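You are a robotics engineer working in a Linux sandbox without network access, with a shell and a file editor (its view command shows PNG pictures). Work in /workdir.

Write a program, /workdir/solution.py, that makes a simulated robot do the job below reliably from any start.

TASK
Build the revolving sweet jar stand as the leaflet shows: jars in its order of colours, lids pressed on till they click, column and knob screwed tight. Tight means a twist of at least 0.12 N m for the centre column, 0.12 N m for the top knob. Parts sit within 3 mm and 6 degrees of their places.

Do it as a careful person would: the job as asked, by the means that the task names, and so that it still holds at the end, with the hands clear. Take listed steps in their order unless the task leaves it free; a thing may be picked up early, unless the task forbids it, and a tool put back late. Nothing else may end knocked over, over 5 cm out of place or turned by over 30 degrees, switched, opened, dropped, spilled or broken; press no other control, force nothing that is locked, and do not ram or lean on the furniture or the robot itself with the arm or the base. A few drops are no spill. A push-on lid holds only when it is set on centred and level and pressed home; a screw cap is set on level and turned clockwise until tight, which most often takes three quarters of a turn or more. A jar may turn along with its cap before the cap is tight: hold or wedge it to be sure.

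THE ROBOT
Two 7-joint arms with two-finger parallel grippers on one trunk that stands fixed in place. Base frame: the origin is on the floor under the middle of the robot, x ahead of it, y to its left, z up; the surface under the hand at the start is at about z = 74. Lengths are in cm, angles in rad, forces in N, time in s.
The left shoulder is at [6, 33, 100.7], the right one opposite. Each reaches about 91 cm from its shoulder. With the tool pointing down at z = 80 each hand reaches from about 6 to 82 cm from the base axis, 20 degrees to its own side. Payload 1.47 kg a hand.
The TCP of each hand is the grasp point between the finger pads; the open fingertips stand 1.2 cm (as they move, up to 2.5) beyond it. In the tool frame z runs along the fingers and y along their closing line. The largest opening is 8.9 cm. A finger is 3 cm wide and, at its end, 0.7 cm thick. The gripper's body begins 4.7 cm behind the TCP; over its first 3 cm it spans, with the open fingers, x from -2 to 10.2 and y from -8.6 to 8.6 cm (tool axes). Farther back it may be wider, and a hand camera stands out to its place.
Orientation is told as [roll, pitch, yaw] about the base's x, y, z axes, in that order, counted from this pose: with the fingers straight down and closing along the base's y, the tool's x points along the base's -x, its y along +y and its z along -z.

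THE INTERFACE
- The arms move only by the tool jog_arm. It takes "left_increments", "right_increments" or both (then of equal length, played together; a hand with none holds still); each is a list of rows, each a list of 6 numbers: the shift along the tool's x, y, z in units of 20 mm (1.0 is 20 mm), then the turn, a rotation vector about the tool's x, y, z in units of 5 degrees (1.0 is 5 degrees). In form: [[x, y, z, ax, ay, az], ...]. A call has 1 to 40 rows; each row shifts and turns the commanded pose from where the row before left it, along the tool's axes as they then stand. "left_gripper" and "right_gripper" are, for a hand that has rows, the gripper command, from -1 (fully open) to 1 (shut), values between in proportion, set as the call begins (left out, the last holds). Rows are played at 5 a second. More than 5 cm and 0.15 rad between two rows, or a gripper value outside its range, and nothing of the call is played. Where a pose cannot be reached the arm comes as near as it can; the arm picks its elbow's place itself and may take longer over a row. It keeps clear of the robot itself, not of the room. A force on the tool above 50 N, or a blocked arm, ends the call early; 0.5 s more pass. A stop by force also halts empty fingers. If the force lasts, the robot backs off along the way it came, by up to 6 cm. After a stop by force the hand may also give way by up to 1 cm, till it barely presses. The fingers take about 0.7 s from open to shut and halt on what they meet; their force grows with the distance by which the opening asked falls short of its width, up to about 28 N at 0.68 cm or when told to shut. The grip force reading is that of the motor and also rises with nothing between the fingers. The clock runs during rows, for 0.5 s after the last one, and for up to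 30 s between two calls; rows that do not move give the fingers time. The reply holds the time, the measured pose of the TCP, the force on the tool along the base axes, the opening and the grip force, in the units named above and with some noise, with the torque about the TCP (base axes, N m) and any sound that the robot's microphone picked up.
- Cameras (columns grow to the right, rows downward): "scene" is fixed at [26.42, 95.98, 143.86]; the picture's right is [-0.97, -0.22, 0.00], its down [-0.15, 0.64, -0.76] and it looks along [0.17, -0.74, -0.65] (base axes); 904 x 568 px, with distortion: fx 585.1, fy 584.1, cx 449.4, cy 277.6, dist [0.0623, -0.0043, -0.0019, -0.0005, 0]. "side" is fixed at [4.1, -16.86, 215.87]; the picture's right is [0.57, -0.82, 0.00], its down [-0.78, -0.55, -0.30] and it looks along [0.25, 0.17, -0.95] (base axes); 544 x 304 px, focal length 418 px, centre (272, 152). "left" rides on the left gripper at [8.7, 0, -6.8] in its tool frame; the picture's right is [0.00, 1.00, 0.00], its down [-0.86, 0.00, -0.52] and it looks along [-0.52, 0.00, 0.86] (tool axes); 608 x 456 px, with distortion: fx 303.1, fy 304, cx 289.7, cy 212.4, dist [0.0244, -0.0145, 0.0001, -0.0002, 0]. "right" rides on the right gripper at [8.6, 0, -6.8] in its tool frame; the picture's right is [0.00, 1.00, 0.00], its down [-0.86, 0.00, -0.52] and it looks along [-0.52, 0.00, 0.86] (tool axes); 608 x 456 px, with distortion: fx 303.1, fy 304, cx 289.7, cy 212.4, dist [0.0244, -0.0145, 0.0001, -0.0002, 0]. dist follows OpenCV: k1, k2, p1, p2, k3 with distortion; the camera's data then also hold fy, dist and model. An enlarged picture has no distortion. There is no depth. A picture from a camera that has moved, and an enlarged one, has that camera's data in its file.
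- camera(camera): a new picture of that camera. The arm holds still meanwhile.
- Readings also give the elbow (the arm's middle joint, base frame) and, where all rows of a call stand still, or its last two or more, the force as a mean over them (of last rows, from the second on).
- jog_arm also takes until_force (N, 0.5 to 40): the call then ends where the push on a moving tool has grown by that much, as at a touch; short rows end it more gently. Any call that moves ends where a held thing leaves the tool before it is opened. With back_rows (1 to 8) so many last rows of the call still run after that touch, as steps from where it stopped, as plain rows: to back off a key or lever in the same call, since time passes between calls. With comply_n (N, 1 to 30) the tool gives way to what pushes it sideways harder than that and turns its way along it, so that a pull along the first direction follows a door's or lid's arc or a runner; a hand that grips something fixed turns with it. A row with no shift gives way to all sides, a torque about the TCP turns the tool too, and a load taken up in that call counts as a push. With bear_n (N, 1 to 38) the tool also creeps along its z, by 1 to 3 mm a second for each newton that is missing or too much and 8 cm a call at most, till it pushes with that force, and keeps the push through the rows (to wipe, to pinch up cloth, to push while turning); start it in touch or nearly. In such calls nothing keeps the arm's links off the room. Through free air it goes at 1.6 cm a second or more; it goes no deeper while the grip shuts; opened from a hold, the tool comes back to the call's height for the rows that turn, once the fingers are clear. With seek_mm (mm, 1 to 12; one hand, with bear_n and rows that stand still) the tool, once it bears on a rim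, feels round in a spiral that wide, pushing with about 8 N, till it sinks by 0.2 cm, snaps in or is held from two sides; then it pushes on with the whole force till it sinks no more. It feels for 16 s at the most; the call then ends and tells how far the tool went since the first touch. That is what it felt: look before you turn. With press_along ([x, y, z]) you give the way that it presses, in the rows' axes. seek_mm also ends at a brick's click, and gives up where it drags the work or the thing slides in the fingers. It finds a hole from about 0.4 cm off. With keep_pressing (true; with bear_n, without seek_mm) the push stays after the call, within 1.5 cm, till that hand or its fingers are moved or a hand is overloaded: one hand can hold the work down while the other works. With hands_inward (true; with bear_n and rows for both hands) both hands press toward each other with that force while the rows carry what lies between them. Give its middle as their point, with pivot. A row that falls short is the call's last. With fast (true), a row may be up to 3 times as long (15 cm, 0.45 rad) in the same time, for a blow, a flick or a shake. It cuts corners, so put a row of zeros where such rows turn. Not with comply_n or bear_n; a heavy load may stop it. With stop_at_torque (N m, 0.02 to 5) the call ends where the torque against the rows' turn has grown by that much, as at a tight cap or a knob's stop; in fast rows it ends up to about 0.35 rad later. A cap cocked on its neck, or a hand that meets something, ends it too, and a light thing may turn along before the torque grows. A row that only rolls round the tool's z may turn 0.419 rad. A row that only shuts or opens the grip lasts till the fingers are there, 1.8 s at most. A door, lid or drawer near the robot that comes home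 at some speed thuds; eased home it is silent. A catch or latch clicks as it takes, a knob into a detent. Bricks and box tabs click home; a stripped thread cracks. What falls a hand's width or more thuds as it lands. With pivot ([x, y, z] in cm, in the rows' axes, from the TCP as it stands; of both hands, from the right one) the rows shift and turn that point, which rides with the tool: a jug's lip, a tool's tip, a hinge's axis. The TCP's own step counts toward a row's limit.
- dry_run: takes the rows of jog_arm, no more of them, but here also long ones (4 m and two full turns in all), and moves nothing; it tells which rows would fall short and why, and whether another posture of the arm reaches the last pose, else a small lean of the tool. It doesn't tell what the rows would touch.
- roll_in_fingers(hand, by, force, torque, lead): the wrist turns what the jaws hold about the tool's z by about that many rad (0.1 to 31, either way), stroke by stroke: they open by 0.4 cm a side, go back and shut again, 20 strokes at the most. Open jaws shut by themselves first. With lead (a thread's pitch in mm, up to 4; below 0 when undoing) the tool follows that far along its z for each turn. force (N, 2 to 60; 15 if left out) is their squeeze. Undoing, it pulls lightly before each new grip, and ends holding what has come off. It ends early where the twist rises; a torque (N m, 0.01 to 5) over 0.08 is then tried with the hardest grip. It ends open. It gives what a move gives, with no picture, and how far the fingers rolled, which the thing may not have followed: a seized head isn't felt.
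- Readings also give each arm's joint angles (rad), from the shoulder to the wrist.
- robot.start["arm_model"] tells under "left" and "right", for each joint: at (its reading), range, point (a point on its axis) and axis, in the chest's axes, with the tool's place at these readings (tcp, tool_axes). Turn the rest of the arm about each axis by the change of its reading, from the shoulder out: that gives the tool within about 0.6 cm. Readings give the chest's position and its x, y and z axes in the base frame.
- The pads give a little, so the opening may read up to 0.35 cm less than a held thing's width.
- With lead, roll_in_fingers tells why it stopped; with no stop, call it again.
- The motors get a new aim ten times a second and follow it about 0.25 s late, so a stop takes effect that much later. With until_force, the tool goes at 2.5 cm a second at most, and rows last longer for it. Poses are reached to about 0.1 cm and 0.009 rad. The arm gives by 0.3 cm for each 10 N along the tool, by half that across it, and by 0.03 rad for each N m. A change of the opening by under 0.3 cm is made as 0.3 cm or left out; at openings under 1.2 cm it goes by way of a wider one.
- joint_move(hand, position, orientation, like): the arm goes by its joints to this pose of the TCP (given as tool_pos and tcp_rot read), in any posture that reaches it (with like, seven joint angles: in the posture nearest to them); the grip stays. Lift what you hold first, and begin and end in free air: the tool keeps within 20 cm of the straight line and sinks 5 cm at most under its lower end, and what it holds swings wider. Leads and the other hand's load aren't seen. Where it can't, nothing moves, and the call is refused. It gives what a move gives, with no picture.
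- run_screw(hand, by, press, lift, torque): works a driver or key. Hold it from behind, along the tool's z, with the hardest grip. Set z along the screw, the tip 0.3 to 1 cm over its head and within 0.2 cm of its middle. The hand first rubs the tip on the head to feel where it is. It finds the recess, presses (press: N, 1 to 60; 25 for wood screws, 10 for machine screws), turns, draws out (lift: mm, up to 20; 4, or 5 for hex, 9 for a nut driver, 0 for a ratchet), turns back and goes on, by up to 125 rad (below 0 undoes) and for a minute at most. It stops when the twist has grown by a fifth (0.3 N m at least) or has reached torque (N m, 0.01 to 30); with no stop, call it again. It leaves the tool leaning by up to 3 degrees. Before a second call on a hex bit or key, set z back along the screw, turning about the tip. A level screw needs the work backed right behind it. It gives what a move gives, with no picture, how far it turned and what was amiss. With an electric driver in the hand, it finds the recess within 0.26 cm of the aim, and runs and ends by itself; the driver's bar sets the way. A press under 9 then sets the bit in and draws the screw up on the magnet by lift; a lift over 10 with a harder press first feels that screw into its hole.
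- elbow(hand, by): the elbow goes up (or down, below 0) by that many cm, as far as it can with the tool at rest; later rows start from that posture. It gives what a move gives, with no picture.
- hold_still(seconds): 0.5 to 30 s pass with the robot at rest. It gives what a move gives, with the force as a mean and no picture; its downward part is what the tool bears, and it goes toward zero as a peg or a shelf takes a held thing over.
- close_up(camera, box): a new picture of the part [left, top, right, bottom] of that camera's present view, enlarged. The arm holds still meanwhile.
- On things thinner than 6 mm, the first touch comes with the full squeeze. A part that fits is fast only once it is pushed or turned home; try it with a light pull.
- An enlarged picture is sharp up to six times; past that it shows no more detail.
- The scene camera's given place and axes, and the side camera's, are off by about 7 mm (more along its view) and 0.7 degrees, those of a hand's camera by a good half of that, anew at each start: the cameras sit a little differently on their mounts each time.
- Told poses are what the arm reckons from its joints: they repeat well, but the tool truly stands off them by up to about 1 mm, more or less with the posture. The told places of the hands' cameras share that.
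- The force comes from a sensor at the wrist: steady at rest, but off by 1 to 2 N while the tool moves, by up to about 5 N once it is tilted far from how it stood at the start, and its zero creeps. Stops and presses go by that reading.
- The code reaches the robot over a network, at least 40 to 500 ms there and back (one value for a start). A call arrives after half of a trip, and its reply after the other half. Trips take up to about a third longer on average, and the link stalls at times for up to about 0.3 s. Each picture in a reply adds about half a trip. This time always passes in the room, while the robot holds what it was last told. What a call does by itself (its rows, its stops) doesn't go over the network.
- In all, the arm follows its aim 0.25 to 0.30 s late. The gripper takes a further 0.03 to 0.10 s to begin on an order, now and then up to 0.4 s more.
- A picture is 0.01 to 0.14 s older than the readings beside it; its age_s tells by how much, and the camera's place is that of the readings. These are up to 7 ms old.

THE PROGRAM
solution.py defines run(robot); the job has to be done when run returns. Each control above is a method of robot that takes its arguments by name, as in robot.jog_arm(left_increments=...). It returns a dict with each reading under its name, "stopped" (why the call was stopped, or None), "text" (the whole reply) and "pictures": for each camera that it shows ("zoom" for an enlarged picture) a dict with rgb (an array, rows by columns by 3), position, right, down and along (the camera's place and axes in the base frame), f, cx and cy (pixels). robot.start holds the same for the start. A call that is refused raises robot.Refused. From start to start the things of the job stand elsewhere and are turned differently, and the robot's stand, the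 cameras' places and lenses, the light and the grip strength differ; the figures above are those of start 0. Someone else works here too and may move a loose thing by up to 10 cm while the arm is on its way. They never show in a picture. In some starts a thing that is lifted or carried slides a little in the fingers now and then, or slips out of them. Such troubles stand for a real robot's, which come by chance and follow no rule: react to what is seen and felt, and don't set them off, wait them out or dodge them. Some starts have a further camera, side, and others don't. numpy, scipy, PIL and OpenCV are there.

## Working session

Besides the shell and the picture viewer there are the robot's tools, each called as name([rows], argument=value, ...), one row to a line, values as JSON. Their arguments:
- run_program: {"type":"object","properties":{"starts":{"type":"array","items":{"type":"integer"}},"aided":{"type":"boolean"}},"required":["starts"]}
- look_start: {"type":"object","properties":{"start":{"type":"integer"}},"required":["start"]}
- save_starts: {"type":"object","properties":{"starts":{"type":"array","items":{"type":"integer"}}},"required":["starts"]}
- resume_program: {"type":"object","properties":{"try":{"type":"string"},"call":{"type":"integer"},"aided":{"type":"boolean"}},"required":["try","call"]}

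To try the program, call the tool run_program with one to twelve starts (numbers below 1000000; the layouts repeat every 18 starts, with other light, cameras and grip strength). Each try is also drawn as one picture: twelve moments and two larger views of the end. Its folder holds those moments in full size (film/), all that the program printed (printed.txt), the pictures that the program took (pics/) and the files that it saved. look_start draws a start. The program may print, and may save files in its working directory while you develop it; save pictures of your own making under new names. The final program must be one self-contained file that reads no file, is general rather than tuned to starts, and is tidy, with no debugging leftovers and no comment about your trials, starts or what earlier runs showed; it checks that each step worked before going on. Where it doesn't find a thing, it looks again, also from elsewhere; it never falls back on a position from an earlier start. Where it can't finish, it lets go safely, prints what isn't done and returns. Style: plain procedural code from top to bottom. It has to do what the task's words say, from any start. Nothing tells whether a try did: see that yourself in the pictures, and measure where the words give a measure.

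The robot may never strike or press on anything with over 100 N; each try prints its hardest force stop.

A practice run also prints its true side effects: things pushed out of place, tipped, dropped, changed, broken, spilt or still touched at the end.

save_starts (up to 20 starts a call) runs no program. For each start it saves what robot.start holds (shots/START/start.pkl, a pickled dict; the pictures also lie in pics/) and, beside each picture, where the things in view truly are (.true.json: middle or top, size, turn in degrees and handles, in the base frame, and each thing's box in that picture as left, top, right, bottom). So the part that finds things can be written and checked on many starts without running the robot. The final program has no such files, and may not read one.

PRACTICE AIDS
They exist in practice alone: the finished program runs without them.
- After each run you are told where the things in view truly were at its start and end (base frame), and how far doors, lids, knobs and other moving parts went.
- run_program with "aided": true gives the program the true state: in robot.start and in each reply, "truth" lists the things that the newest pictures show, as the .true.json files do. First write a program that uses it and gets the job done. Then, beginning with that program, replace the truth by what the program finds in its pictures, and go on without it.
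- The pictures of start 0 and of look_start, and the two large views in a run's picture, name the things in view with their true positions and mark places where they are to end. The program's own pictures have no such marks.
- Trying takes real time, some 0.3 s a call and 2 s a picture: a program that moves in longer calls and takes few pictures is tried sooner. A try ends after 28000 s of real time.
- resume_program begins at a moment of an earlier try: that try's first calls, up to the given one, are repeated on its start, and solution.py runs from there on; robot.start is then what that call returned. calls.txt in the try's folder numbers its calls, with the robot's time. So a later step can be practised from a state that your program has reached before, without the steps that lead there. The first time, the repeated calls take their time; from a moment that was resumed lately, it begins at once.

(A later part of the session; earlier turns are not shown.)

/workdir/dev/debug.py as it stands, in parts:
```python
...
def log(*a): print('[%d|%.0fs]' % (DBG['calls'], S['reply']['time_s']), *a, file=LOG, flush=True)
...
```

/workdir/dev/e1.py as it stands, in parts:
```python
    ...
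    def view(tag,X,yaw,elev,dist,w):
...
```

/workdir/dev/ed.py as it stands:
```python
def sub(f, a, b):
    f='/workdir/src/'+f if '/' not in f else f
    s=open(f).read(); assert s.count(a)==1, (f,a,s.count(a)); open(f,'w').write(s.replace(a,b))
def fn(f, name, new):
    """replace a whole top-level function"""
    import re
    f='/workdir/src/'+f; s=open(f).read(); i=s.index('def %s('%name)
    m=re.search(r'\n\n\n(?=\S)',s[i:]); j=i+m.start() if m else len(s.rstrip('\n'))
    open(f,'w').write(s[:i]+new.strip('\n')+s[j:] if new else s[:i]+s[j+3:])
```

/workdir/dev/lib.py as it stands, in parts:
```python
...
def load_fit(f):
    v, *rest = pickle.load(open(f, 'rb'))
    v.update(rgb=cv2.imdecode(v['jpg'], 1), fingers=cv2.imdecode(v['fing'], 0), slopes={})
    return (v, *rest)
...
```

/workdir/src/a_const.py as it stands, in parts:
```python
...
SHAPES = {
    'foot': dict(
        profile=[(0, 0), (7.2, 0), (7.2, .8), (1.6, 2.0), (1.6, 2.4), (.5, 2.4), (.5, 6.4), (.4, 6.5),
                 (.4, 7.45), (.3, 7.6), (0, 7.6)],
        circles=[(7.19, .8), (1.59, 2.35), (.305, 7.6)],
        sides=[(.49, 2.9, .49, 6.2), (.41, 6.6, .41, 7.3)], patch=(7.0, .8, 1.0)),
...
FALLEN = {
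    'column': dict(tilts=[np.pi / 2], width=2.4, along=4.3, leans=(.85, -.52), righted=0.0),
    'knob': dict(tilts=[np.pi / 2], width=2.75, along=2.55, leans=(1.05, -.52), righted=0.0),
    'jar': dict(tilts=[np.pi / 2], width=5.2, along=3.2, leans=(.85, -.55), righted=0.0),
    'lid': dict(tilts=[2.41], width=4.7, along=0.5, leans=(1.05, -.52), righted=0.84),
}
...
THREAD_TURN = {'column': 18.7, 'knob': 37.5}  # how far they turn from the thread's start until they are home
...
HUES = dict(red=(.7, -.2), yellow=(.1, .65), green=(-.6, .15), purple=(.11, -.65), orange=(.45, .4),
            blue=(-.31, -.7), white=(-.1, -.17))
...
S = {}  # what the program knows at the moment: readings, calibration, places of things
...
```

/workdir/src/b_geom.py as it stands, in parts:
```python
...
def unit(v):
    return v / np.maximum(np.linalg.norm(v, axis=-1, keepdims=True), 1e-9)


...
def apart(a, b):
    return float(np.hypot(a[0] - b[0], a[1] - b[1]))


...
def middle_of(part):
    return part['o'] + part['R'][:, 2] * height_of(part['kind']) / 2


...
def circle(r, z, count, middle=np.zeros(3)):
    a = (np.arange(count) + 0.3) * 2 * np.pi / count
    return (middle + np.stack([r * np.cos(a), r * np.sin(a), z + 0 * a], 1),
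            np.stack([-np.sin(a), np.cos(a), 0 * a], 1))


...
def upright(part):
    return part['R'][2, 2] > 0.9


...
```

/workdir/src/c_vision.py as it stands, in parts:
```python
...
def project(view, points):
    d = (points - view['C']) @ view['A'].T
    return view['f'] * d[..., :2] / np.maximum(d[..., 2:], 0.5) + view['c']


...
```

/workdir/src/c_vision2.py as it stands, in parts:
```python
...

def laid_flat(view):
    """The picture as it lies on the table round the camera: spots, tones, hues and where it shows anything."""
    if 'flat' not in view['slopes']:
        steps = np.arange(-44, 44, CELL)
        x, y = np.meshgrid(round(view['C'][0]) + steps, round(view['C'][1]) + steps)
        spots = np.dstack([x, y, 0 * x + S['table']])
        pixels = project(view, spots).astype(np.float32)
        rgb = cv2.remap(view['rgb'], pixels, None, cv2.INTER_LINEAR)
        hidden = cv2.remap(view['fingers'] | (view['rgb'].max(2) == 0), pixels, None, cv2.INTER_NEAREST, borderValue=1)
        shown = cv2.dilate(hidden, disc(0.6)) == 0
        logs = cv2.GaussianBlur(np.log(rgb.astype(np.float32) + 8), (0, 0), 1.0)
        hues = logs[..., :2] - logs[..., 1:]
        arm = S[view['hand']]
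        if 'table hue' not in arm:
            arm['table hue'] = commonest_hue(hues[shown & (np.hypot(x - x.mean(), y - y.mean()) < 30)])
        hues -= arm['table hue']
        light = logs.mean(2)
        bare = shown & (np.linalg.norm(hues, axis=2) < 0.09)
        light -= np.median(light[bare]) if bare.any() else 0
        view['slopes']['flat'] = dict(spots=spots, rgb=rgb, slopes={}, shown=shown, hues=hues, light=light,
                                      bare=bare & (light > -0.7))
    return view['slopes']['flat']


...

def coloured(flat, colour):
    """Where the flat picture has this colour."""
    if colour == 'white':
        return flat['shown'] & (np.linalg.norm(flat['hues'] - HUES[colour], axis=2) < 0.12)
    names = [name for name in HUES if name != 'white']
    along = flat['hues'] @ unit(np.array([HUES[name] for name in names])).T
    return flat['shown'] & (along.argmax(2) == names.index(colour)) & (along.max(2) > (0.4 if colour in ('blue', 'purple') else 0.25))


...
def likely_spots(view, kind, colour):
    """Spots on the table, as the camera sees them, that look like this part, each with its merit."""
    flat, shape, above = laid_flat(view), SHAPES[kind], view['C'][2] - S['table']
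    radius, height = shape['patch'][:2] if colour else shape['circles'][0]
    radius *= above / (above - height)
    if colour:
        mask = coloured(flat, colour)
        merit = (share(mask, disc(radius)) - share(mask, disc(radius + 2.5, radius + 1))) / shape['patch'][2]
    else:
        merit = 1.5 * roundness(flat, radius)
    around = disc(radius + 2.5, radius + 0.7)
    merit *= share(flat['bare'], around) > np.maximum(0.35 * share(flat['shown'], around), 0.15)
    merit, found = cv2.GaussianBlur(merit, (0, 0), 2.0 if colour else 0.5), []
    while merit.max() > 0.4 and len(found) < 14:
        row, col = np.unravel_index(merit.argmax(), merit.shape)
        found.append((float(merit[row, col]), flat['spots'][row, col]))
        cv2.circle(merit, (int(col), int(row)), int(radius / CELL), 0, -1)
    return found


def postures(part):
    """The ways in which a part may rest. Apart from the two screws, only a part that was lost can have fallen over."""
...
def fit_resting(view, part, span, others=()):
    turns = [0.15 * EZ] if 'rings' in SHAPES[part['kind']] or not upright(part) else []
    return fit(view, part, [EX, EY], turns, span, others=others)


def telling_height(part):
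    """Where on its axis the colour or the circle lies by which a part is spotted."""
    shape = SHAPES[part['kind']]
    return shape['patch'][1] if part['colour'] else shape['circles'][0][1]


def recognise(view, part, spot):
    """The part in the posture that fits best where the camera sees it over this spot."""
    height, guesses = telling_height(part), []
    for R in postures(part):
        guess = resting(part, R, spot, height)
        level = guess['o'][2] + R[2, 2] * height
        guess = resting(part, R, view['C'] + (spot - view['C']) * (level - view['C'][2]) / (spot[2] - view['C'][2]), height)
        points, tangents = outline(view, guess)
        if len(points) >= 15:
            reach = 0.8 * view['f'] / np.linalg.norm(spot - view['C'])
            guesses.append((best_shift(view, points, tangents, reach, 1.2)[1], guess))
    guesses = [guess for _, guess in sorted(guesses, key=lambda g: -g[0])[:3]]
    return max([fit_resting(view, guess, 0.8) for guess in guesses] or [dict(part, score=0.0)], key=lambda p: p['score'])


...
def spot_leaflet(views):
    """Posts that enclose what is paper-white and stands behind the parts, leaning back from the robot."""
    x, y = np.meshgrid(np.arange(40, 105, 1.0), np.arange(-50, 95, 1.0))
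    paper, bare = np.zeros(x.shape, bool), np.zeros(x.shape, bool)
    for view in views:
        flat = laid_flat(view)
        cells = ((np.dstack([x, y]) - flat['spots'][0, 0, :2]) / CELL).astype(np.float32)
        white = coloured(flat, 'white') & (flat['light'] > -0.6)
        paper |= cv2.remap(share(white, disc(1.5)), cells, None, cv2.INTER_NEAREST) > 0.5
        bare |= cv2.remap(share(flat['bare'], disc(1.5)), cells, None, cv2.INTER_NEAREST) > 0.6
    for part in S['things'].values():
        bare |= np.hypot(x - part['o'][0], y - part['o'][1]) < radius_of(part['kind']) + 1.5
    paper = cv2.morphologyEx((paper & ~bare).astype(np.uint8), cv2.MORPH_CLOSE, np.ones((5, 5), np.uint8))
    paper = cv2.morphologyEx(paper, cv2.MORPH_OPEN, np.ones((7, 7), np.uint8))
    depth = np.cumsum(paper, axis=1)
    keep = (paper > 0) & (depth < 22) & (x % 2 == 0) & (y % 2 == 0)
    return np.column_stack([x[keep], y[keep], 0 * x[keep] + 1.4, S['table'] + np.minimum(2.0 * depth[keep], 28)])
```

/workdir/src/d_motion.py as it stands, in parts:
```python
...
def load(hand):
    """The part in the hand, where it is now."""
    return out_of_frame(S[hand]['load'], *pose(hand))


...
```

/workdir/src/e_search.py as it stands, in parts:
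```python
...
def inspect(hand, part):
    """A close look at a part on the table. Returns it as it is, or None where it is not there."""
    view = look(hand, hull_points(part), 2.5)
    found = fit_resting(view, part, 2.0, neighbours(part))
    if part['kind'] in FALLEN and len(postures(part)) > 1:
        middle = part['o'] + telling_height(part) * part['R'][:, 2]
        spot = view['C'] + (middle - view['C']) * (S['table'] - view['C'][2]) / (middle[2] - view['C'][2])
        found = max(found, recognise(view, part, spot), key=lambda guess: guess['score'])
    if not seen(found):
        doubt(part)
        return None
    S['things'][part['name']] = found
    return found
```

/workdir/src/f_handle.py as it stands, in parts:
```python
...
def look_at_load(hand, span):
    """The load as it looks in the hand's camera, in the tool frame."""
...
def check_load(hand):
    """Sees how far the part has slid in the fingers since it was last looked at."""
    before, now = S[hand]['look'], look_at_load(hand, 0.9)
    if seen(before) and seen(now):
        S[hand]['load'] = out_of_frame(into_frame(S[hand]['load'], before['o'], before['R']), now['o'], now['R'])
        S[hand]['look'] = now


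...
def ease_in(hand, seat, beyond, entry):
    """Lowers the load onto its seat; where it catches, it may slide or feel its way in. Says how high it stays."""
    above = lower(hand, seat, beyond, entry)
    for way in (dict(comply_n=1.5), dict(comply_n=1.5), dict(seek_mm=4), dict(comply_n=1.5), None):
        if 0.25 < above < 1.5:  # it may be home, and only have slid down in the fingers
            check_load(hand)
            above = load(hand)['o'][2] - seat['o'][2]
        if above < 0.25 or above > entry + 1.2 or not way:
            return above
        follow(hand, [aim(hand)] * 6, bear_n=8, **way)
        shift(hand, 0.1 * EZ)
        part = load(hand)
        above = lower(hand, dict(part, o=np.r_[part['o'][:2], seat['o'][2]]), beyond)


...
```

View /tmp/a.png

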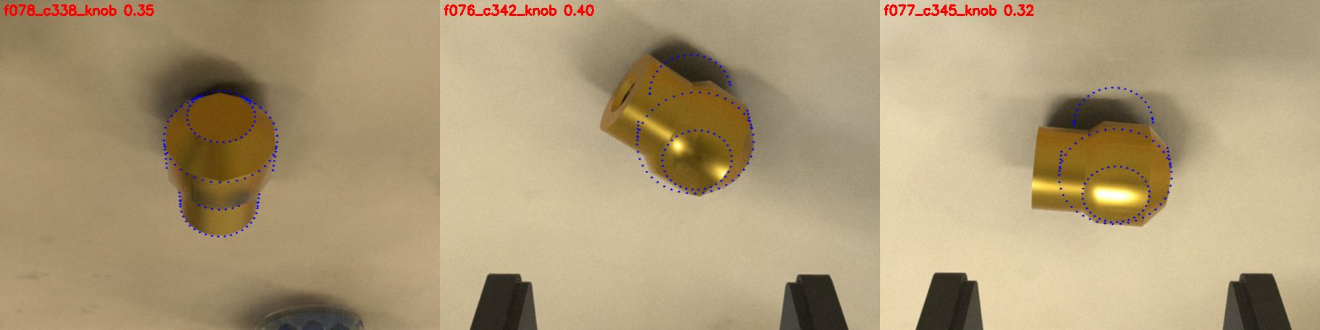

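```bash
cd /workdir && python3 - <<'E'
exec(open('dev/ed.py').read())
sub('f_handle.py',"look_at_load(hand, 0.9)","look_at_load(hand, 1.2)")
sub('f_handle.py',"if 0.25 < above < 1.5:","if 0.25 < above < 1.8:")
sub('c_vision2.py','''        logs = cv2.GaussianBlur(np.log(rgb.astype(np.float32) + 8), (0, 0), 1.0)
        hues = logs[..., :2] - logs[..., 1:]
''','''        hues, light = tones_of(rgb)
''')
sub('c_vision2.py','''        light = logs.mean(2)
''','')
sub('c_vision2.py','''def laid_flat(view):''','''def tones_of(rgb):
    """A picture's hues and brightness, in logarithms."""
    logs = cv2.GaussianBlur(np.log(rgb.astype(np.float32) + 8), (0, 0), 1.0)
    return logs[..., :2] - logs[..., 1:], logs.mean(2)


def laid_flat(view):''')
fn('c_vision2.py','coloured','''
def coloured(hues, colour):
    """Where hues, counted from the table's, are this colour."""
    if colour == 'white':
        return np.linalg.norm(hues - HUES[colour], axis=2) < 0.12
    names = [name for name in HUES if name != 'white']
    along = hues @ unit(np.array([HUES[name] for name in names])).T
    return (along.argmax(2) == names.index(colour)) & (along.max(2) > (0.4 if colour in ('blue', 'purple') else 0.25))


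def colour_match(view, part):
    """How well a screw's coloured body covers its colour in the picture, from 0 to 1, and how far off it lies."""
    key = ('colour', part['colour'])
    if key not in view['slopes']:
        hues = tones_of(view['rgb'])[0] - S[view['hand']]['table hue']
        view['slopes'][key] = coloured(hues, part['colour']).astype(np.uint8)
    mask = view['slopes'][key]
    rims = [part['o'] + circle(r, z, 16)[0] @ part['R'].T for r, z in SHAPES[part['kind']]['profile'] if r > 0.6]
    body, near = np.zeros_like(mask), np.zeros_like(mask)
    for pair in zip(rims, rims[1:]):
        cv2.fillConvexPoly(body, cv2.convexHull(np.round(project(view, np.vstack(pair))).astype(np.int32)), 1)
    middle = np.mean(rims, axis=(0, 1))
    size = 1.6 * telling_height(part) * view['f'] / np.linalg.norm(middle - view['C'])
    cv2.circle(near, [int(v) for v in project(view, middle)], int(size), 1, -1)
    return np.count_nonzero(body & mask) / max(np.count_nonzero(body | (near & mask)), 1)
''')
sub('c_vision2.py',"mask = coloured(flat, colour)","mask = flat['shown'] & coloured(flat['hues'], colour)")
sub('c_vision2.py',"white = coloured(flat, 'white') & (flat['light'] > -0.6)","white = flat['shown'] & coloured(flat['hues'], 'white') & (flat['light'] > -0.6)")
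E
cat > dev/t_screw.py <<'E'
exec(open('dev/lib.py').read())
import time
rows=[]
for d in sorted(glob.glob('runs/025_start*')+glob.glob('runs/021_start*')):
    st=pickle.load(open(sorted(glob.glob(d+'/state_*.pkl'))[2],'rb'))[0]; S.clear(); S.update(st); S.setdefault('last seen',{})
    for f in sorted(glob.glob(d+'/f*_%s.pkl'%sys.argv[1])):
        v,part,shifts,turns,span,swing,others,pivot,r=load_fit(f)
        if span!=2.0: continue
        T=[t for t in v['truth'] if sys.argv[1] in t['name']]
        if not T or apart(T[0]['centre'],middle_of(part))>3: continue
        T=T[0]; ang=np.radians(T['yaw']-(90 if sys.argv[1]=='knob' else 90))
        def err(p):
            e=apart(middle_of(p),T['centre'])
            if (T.get('tilt',0)>45)==upright(p): return 9
            return e
        middle = part['o'] + telling_height(part) * part['R'][:, 2]
        spot = v['C'] + (middle - v['C']) * (S['table'] - v['C'][2]) / (middle[2] - v['C'][2])
        t=time.time(); n=recognise(v,part,spot); t=time.time()-t
        rows.append((err(r),r['score'],colour_match(v,r),err(n),n['score'],colour_match(v,n),t))
        if err(n)>.33 or err(r)>.33 or colour_match(v,n)<.6: print(f[5:],'lying' if T.get('tilt',0)>45 else 'up',np.array(rows[-1]).round(2))
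rows=np.array(rows); print(len(rows),'match pct',np.percentile(rows[:,5],[0,10,50]),'err',np.percentile(rows[:,3],[50,90,100]),'score',np.percentile(rows[:,4],[0,10,50]),'t',rows[:,6].mean())
E
python3 dev/t_screw.py knob; python3 dev/t_screw.py column
```

```text
021_start9/f072_c338_knob.pkl lying [9.   0.29 0.67 0.06 0.51 0.96 0.22]
025_start20/f078_c338_knob.pkl lying [0.36 0.35 0.88 0.2  0.39 0.77 0.21]
025_start23/f076_c342_knob.pkl lying [9.   0.4  0.69 0.69 0.3  0.55 0.21]
025_start23/f077_c345_knob.pkl lying [9.   0.32 0.63 0.08 0.43 0.93 0.21]
43 match pct [0.552 0.805 0.898] err [0.106 0.215 0.686] score [0.304 0.473 0.638] t 0.21245955311974815
021_start10/f012_c85_column.pkl lying [0.05 0.57 0.73 0.66 0.43 0.57 0.26]
021_start14/f013_c76_column.pkl lying [0.03 0.7  0.81 0.48 0.36 0.7  0.23]
021_start14/f016_c91_column.pkl lying [0.05 0.67 0.76 0.58 0.44 0.58 0.26]
021_start9/f012_c69_column.pkl lying [0.06 0.56 0.85 0.35 0.43 0.79 0.24]
021_start9/f015_c84_column.pkl lying [0.02 0.57 0.79 0.61 0.44 0.6  0.24]
025_start10/f015_c84_column.pkl lying [0.14 0.56 0.72 0.59 0.44 0.59 0.25]
025_start16/f049_c88_column.pkl lying [0.12 0.74 0.83 0.47 0.53 0.73 0.26]
025_start17/f012_c88_column.pkl lying [0.08 0.63 0.84 0.42 0.48 0.73 0.25]
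025_start20/f015_c80_column.pkl lying [0.12 0.67 0.91 0.51 0.43 0.79 0.23]
025_start22/f046_c73_column.pkl lying [0.02 0.76 0.82 0.49 0.45 0.66 0.22]
40 match pct [0.572 0.658 0.827] err [0.094 0.521 0.663] score [0.363 0.435 0.773] t 0.24620147347450255
```

```bash
cd /workdir && python3 - <<'E'
exec(open('dev/ed.py').read())
sub('c_vision2.py',''', from 0 to 1, and how far off it lies."""''',''', from 0 to 1."""''')
sub('c_vision2.py','''    guesses = [guess for _, guess in sorted(guesses, key=lambda g: -g[0])[:3]]
    return max([fit_resting(view, guess, 0.8) for guess in guesses] or [dict(part, score=0.0)], key=lambda p: p['score'])
''','''    guesses = [guess for _, guess in sorted(guesses, key=lambda g: -g[0])[:5]]
    return likeliest(view, [fit_resting(view, guess, 0.8) for guess in guesses] or [dict(part, score=0.0)])
''')
sub('c_vision2.py','''def recognise(view, part, spot):''','''def likeliest(view, fits):
    """The best of several fits of one part. The shiny screws are judged by their colour as well as their edges."""
    return max(fits, key=lambda part: part['score'] + (part['kind'] in THREAD_TURN and colour_match(view, part)))


def recognise(view, part, spot):''')
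sub('e_search.py','''    if part['kind'] in FALLEN and len(postures(part)) > 1:
        middle = part['o'] + telling_height(part) * part['R'][:, 2]
        spot = view['C'] + (middle - view['C']) * (S['table'] - view['C'][2]) / (middle[2] - view['C'][2])
        found = max(found, recognise(view, part, spot), key=lambda guess: guess['score'])
''','''    for guess in (part, found) if part['kind'] in FALLEN and len(postures(part)) > 1 else ():
        middle = guess['o'] + telling_height(part) * guess['R'][:, 2]
        found = likeliest(view, [found, recognise(view, part, middle)])
''')
sub('c_vision2.py','''    """The part in the posture that fits best where the camera sees it over this spot."""''','''    """The part in the posture that fits best where the camera sees it in line with this spot."""''')
s=open('dev/t_screw.py').read()
s=s.replace("t=time.time(); n=recognise(v,part,spot); t=time.time()-t","""t=time.time(); n=r
        for g in (part,r): n=likeliest(v,[n,recognise(v,part,g['o']+telling_height(part)*g['R'][:,2])])
        t=time.time()-t""")
open('dev/t_screw.py','w').write(s)
E
sed -n '/^def recognise/,/^def on_leaflet/p' src/c_vision2.py | head -20; python3 dev/t_screw.py knob; python3 dev/t_screw.py column
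```

```text
def recognise(view, part, spot):
    """The part in the posture that fits best where the camera sees it in line with this spot."""
    height, guesses = telling_height(part), []
    for R in postures(part):
        guess = resting(part, R, spot, height)
        level = guess['o'][2] + R[2, 2] * height
        guess = resting(part, R, view['C'] + (spot - view['C']) * (level - view['C'][2]) / (spot[2] - view['C'][2]), height)
        points, tangents = outline(view, guess)
        if len(points) >= 15:
            reach = 0.8 * view['f'] / np.linalg.norm(spot - view['C'])
            guesses.append((best_shift(view, points, tangents, reach, 1.2)[1], guess))
    guesses = [guess for _, guess in sorted(guesses, key=lambda g: -g[0])[:5]]
    return likeliest(view, [fit_resting(view, guess, 0.8) for guess in guesses] or [dict(part, score=0.0)])


def on_leaflet(part):
021_start9/f072_c338_knob.pkl lying [9.   0.29 0.67 0.06 0.51 0.96 0.42]
025_start20/f078_c338_knob.pkl lying [0.36 0.35 0.88 0.35 0.44 0.85 0.42]
025_start23/f076_c342_knob.pkl lying [9.   0.4  0.69 0.07 0.54 0.94 0.43]
025_start23/f077_c345_knob.pkl lying [9.   0.32 0.63 0.08 0.46 0.93 0.42]
43 match pct [0.657 0.858 0.906] err [0.092 0.206 0.348] score [0.444 0.536 0.685] t 0.4177903075550878
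40 match pct [0.676 0.765 0.831] err [0.073 0.124 0.281] score [0.513 0.574 0.808] t 0.5219553887844086
```

```bash
cd /workdir; ls; wc -l src/*.py; ls runs | tail -30; cat dev/mk.py
```

```text
__pycache__
dev
layouts.txt
pics
runs
shots
solution.py
src
src_v1
src_v2
src_v3
start0
v
  114 src/a_const.py
  153 src/b_geom.py
  289 src/c_vision.py
  194 src/c_vision2.py
  254 src/d_motion.py
   94 src/e_search.py
  243 src/f_handle.py
  317 src/g_build.py
 1658 total
019_start2
019_start3
019_start4
019_start5
019_start6
020_start6
021_start10
021_start11
021_start12
021_start13
021_start14
021_start7
021_start8
021_start9
022_start7
023_start7
024_start7
025_start10
025_start11
025_start13
025_start15
025_start16
025_start17
025_start18
025_start19
025_start20
025_start21
025_start22
025_start23
026_start11
"""mk.py [state.pkl [experiment.py]] -> solution.py"""
import sys,glob,base64,zlib
src=''.join(open(f).read() for f in sorted(glob.glob('/workdir/src/*.py')))+open('/workdir/dev/debug.py').read()
if len(sys.argv)>1:
    blob=base64.b85encode(zlib.compress(open(sys.argv[1],'rb').read())).decode()
    src+='''
import base64, zlib
def run(robot):
    state, calls, done = (pickle.loads(zlib.decompress(base64.b85decode(%r))) + (None,))[:3]
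    S.clear(); S.update(state, robot=Counted(robot), reply=robot.start); DBG['calls'] = calls
    for k, v in (('clicked', False), ('slid', False)): S.setdefault(k, v)
    S['reply'] = S['robot'].hold_still(seconds=0.5)
    resumed(done)
    log('END')
def resumed(done):
    to_do = steps()[done:]; DBG['step'] = done
    while to_do and do(*to_do[0][1:]): to_do.pop(0)
    print('left:', [t[0] for t in to_do])
'''%blob
    if len(sys.argv)>2: src+=open(sys.argv[2]).read()
open('/workdir/solution.py','w').write(src)
```

```bash
cd /workdir; cat src/a_const.py src/b_geom.py
```

```text
"""Builds the revolving sweet jar stand. Lengths in cm, angles in rad, forces in N."""
import cv2
import numpy as np
from scipy.optimize import least_squares
from scipy.spatial.transform import Rotation

EX, EY, EZ = np.eye(3)
UPRIGHT = np.eye(3)
TOOL_DOWN = np.diag([-1.0, 1.0, -1.0])
FULL_GAP = 8.88
UPPER_ARM, FOREARM, FOREARM_DROOP, WRIST_OFFSET, WRIST_LENGTH = 29.8, 35.1, 0.226, 7.6, 24.7

# Straight edges of the open +y finger in the tool frame; the other finger is its mirror image.
FINGER_EDGES = [
    ((-1.442, 4.440, 0.70), (-1.444, 4.441, -3.20), 24),
    ((-1.100, 4.433, 1.048), (1.100, 4.430, 1.046), 20),
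    ((1.614, 5.125, 0.85), (1.619, 5.125, -0.10), 14),
    ((1.428, 4.750, 1.144), (1.428, 5.100, 1.144), 8),
    ((0.806, 5.824, -0.50), (0.810, 5.826, -1.30), 12),
]

# The parts are turned shapes. profile: (radius, height) outline of the solid;
# circles: edges that show in a picture; sides: walls whose silhouettes show;
# patch: radius, height and filled share of the disc that holds its colour.
SHAPES = {
    'foot': dict(
        profile=[(0, 0), (7.2, 0), (7.2, .8), (1.6, 2.0), (1.6, 2.4), (.5, 2.4), (.5, 6.4), (.4, 6.5),
                 (.4, 7.45), (.3, 7.6), (0, 7.6)],
        circles=[(7.19, .8), (1.59, 2.35), (.305, 7.6)],
        sides=[(.49, 2.9, .49, 6.2), (.41, 6.6, .41, 7.3)], patch=(7.0, .8, 1.0)),
    'bearing': dict(
        profile=[(.55, 0), (1.5, 0), (1.5, 1), (.68, 1), (.55, .87)],
        circles=[(1.49, 1.0), (.67, 1.0)],
        sides=[]),
    'large carrier': dict(
        profile=[(.55, 0), (9.4, 0), (9.4, .3), (1.3, .3), (1.3, 3), (.55, 3)],
        circles=[(9.38, .3), (1.29, 3.0), (.54, 3.0)],
        sides=[(1.29, .8, 1.29, 2.8)], rings=(4, 6.1)),
    'small carrier': dict(
        profile=[(.55, 0), (8.5, 0), (8.5, .3), (1.3, .3), (1.3, 3), (.55, 3)],
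        circles=[(8.48, .3), (1.29, 3.0), (.54, 3.0)],
        sides=[(1.29, .8, 1.29, 2.8)], rings=(3, 5.2)),
    'column': dict(
        profile=[(0, 0), (1.6, 0), (1.6, 1.4), (1.2, 1.4), (1.2, 7.0), (1.6, 7.0), (1.6, 7.4), (.5, 7.4),
                 (.5, 11.4), (.4, 11.5), (.4, 12.45), (.3, 12.6), (0, 12.6)],
        circles=[(1.59, 0), (1.59, 1.4), (1.59, 7.0), (1.59, 7.4), (.305, 12.6)],
        sides=[(1.59, .1, 1.59, 1.3), (1.19, 1.6, 1.19, 6.8), (.49, 7.7, .49, 11.2), (.41, 11.6, .41, 12.3)],
        patch=(4.0, 3.7, .35)),
    'knob': dict(
        profile=[(0, 0), (1.1, 0), (1.1, 1.3), (1.38, 1.7), (1.38, 2.8), (.8, 3.5), (0, 3.5)],
        circles=[(1.09, 0), (1.09, 1.3), (1.36, 2.8), (.78, 3.5)],
        sides=[(1.09, .1, 1.09, 1.2), (1.36, 1.8, 1.36, 2.7), (1.28, 2.9, .86, 3.4)], patch=(1.9, 1.8, .6)),
    'jar': dict(
        profile=[(0, 0), (2.6, 0), (2.6, 4.6), (2.0, 5.1), (2.0, 6.2), (1.75, 6.2), (1.75, 4.6), (0, 4.6)],
        circles=[(2.62, 1.9), (2.62, 3.55), (2.6, 4.6), (2.0, 6.0), (1.75, 6.17)],
        sides=[(2.6, .4, 2.6, 4.5)], patch=(2.7, 3.3, .9),
        fallen=dict(circles=[(2.6, .03), (2.62, 1.9), (2.62, 3.55), (2.0, 6.17)],
                    sides=[(2.6, .2, 2.6, 4.5), (2.5, 4.7, 2.1, 5.0), (2.0, 5.2, 2.0, 6.1)])),
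    'lid': dict(
        profile=[(0, 0), (2.35, 0), (2.35, 1.0), (.7, 1.15), (.9, 1.7), (.9, 2.3), (.58, 2.6), (0, 2.6)],
        circles=[(2.33, 1.0), (.89, 2.3), (.58, 2.6)],
        sides=[], fallen=dict(circles=[(2.33, 0), (2.0, 0), (2.33, 1.0), (.89, 2.3)], sides=[(2.33, .1, 2.33, .9)])),
}
RING_CIRCLES = [(2.9, 1.2), (2.69, 1.0)]

# How a part is held: its width there, and how far the fingertips stay above its bottom.
GRIPS = {'bearing': (3.0, .15), 'large carrier': (2.6, 1.4), 'small carrier': (2.6, 1.4), 'column': (3.2, 6.2),
         'knob': (2.75, 1.3), 'jar': (5.2, 2.6), 'lid': (1.8, 1.3)}
# Parts that have fallen over. tilts: how far from upright they can rest; width, along: where they are held;
# leans: leans of the hand (above 0 with the camera up) that leave room over the table before and after righting;
# righted: the tilt at which they are let go to stand.
FALLEN = {
    'column': dict(tilts=[np.pi / 2], width=2.4, along=4.3, leans=(.85, -.52), righted=0.0),
    'knob': dict(tilts=[np.pi / 2], width=2.75, along=2.55, leans=(1.05, -.52), righted=0.0),
    'jar': dict(tilts=[np.pi / 2], width=5.2, along=3.2, leans=(.85, -.55), righted=0.0),
    'lid': dict(tilts=[2.41], width=4.7, along=0.5, leans=(1.05, -.52), righted=0.84),
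}
SLACK = 1.6  # how much wider than a part the fingers open
SITE, LOWER_SITE = 16.0, 12.5  # within these radii the finished stand and its lower tier are in the hand's way
SLIDE = 4.2  # how far the stand is slid aside to free a part that has got under it
CRUISE = 4.5  # least height over the table, beyond the usual clearance, of a hand on its way

# Heights over the table at which the parts on the axis sit before they are screwed down, and where their spindles end.
LEVELS = {'lower bearing': 2.4, 'large carrier': 3.4, 'column': 6.95, 'upper bearing': 14.0, 'small carrier': 15.0,
          'knob': 18.8}
SPINDLE_TIPS = (7.6, 19.2)
THREAD_PITCH, TORQUE = 1.25, 0.26  # mm, N m
THREAD_TURN = {'column': 18.7, 'knob': 37.5}  # how far they turn from the thread's start until they are home

# The leaflet's jars, anticlockwise from above.
LOWER_JARS = ['red', 'yellow', 'green', 'purple']
UPPER_JARS = ['orange', 'blue', 'white']

# Name, kind and colour of every part, the most striking ones first.
PARTS = ([('foot', 'foot', 'green'), ('large carrier', 'large carrier', None), ('small carrier', 'small carrier', None)]
         + [(c + ' jar', 'jar', c) for c in LOWER_JARS + UPPER_JARS if c != 'white']
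         + [('column', 'column', 'green'), ('knob', 'knob', 'yellow')]
         + [(f'lid {n}', 'lid', None) for n in range(1, 8)]
         + [('white jar', 'jar', 'white'), ('bearing 1', 'bearing', None), ('bearing 2', 'bearing', None)])

# Hues as (red over green, green over blue) in logarithms, counted from the hue of the table.
HUES = dict(red=(.7, -.2), yellow=(.1, .65), green=(-.6, .15), purple=(.11, -.65), orange=(.45, .4),
            blue=(-.31, -.7), white=(-.1, -.17))
CELL = 0.2  # size of a pixel in a picture that is laid flat on the table

S = {}  # what the program knows at the moment: readings, calibration, places of things


class Trouble(Exception):
    """A step could not be done."""


class DeadEnd(Trouble):
    """A step could not be done, and trying it again is of no use."""


# ---------------------------------------------------------------- geometry

def unit(v):
    return v / np.maximum(np.linalg.norm(v, axis=-1, keepdims=True), 1e-9)


def turn(vector):
    return Rotation.from_rotvec(vector).as_matrix()


def turn_between(Ra, Rb):
    """Rotation vector, in the base frame, that takes Ra to Rb."""
    return Rotation.from_matrix(Rb @ Ra.T).as_rotvec()


def heading(angle):
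    return np.array([np.cos(angle), np.sin(angle), 0.0])


def bearing_of(v):
    return np.arctan2(v[1], v[0])


def apart(a, b):
    return float(np.hypot(a[0] - b[0], a[1] - b[1]))


def wrap(angle, period=2 * np.pi):
    return (angle + period / 2) % period - period / 2


def tool_axes(side, lean=0.0):
    """Fingers down with the camera at the bearing `side`, then leant so that the camera rises."""
    return turn(EZ * (side + np.pi)) @ TOOL_DOWN @ turn(EY * lean)


def tip_length(gap):
    """How far the fingertips stand beyond the TCP at this opening."""
    return np.sqrt(5.5 ** 2 - (3.5465 - (FULL_GAP - gap) / 2) ** 2) - 3.0


def thing(kind, origin, axes=UPRIGHT, **more):
    return dict(kind=kind, o=np.array(origin, float), R=axes, **more)


def into_frame(part, p, R):
    return dict(part, o=(part['o'] - p) @ R, R=R.T @ part['R'])


def out_of_frame(part, p, R):
    return dict(part, o=p + R @ part['o'], R=R @ part['R'])


def pieces(part):
    """A part and all that has been built onto it."""
    riders = [out_of_frame(rider, part['o'], part['R']) for rider in part.get('riders', ())]
    return [dict(part, riders=()), *riders]


def height_of(kind):
    return max(z for _, z in SHAPES[kind]['profile'])


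def radius_of(kind):
    return max(r for r, _ in SHAPES[kind]['profile'])


def middle_of(part):
    return part['o'] + part['R'][:, 2] * height_of(part['kind']) / 2


def alike(a, b, tolerance):
    """Whether two parts are in the same place, at both ends of their axes."""
    return all(np.linalg.norm(a['o'] - b['o'] + (a['R'] - b['R'])[:, 2] * z) < tolerance for z in (0, height_of(a['kind'])))


def ring_offsets(kind):
    """Middles of a carrier's rings in its own frame, anticlockwise from above."""
    count, radius = SHAPES[kind].get('rings', (0, 0))
    return [radius * heading(2 * np.pi * k / count) for k in range(count)]


def circle(r, z, count, middle=np.zeros(3)):
    a = (np.arange(count) + 0.3) * 2 * np.pi / count
    return (middle + np.stack([r * np.cos(a), r * np.sin(a), z + 0 * a], 1),
            np.stack([-np.sin(a), np.cos(a), 0 * a], 1))


def segment(a, b, count):
    a, b = np.array(a, float), np.array(b, float)
    return np.linspace(a, b, count), np.tile(unit(b - a), (count, 1))


def joined(curves):
    return np.vstack([c[0] for c in curves]), np.vstack([c[1] for c in curves])


def hull_points(part):
    """Points all over a part's surface, in the base frame."""
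    points = [circle(r, z, 12)[0] for r, z in SHAPES[part['kind']]['profile']]
    return part['o'] + np.vstack(points) @ part['R'].T


def upright(part):
    return part['R'][2, 2] > 0.9


def tilt_of(part):
    return np.arctan2(np.hypot(*part['R'][:2, 2]), part['R'][2, 2])


def tilted_axes(angle, tilt):
    """Axes of a part whose top leans by `tilt` toward this bearing."""
    return turn(EZ * angle) @ turn(EY * tilt)


def levelled(part, tilt=0.0):
    """The axes of a part turned the shortest way to stand, or to rest at a tilt with the hand above it."""
    if tilt:
        return tilted_axes(bearing_of(part['R'][:, 2]), tilt)
    return turn(unit(np.cross(part['R'][:, 2], EZ)) * tilt_of(part)) @ part['R']


def resting(part, R, spot, height):
    """The part at rest on the table with these axes, the point at `height` on its axis over the spot."""
    origin = np.array([spot[0], spot[1], 0.0]) - R[:, 2] * height
    origin[2] = S['table'] + max(r * np.hypot(*R[:2, 2]) - z * R[2, 2] for r, z in SHAPES[part['kind']]['profile'])
    return dict(part, o=origin, R=R)


def posts(part, within=False):
    """Upright cylinders (x, y, radius, top) that enclose a part, or that stay `within` the ends of a lying one."""
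    if part.get('riders'):
        return np.vstack([posts(piece) for piece in pieces(part)])
    profile = np.array(SHAPES[part['kind']]['profile'], float)
    if upright(part):
        profile = np.array([v for v in profile if not ((profile >= v).all(1) & (profile > v).any(1)).any()])
    else:
        steps = [np.linspace(a, b, 2 + int(abs(b[1] - a[1]))) for a, b in zip(profile[1:], profile[2:-1])]
        profile = np.vstack(steps)
        if within:
            profile[:, 1] = np.clip(profile[:, 1], profile[:, 0], height_of(part['kind']) - profile[:, 0])
    middles = part['o'] + np.outer(profile[:, 1], part['R'][:, 2])
    rim = profile[:, 0] * np.hypot(*part['R'][:2, 2])
    return np.column_stack([middles[:, :2], profile[:, 0], middles[:, 2] + rim])


def overlap(a, b):
    """Whether two parts would take up the same piece of table."""
    pa, pb = posts(a, True), posts(b, True)
    return bool((np.linalg.norm(pa[:, None, :2] - pb[:, :2], axis=2) < pa[:, None, 2] + pb[:, 2] - 0.7).any())
```

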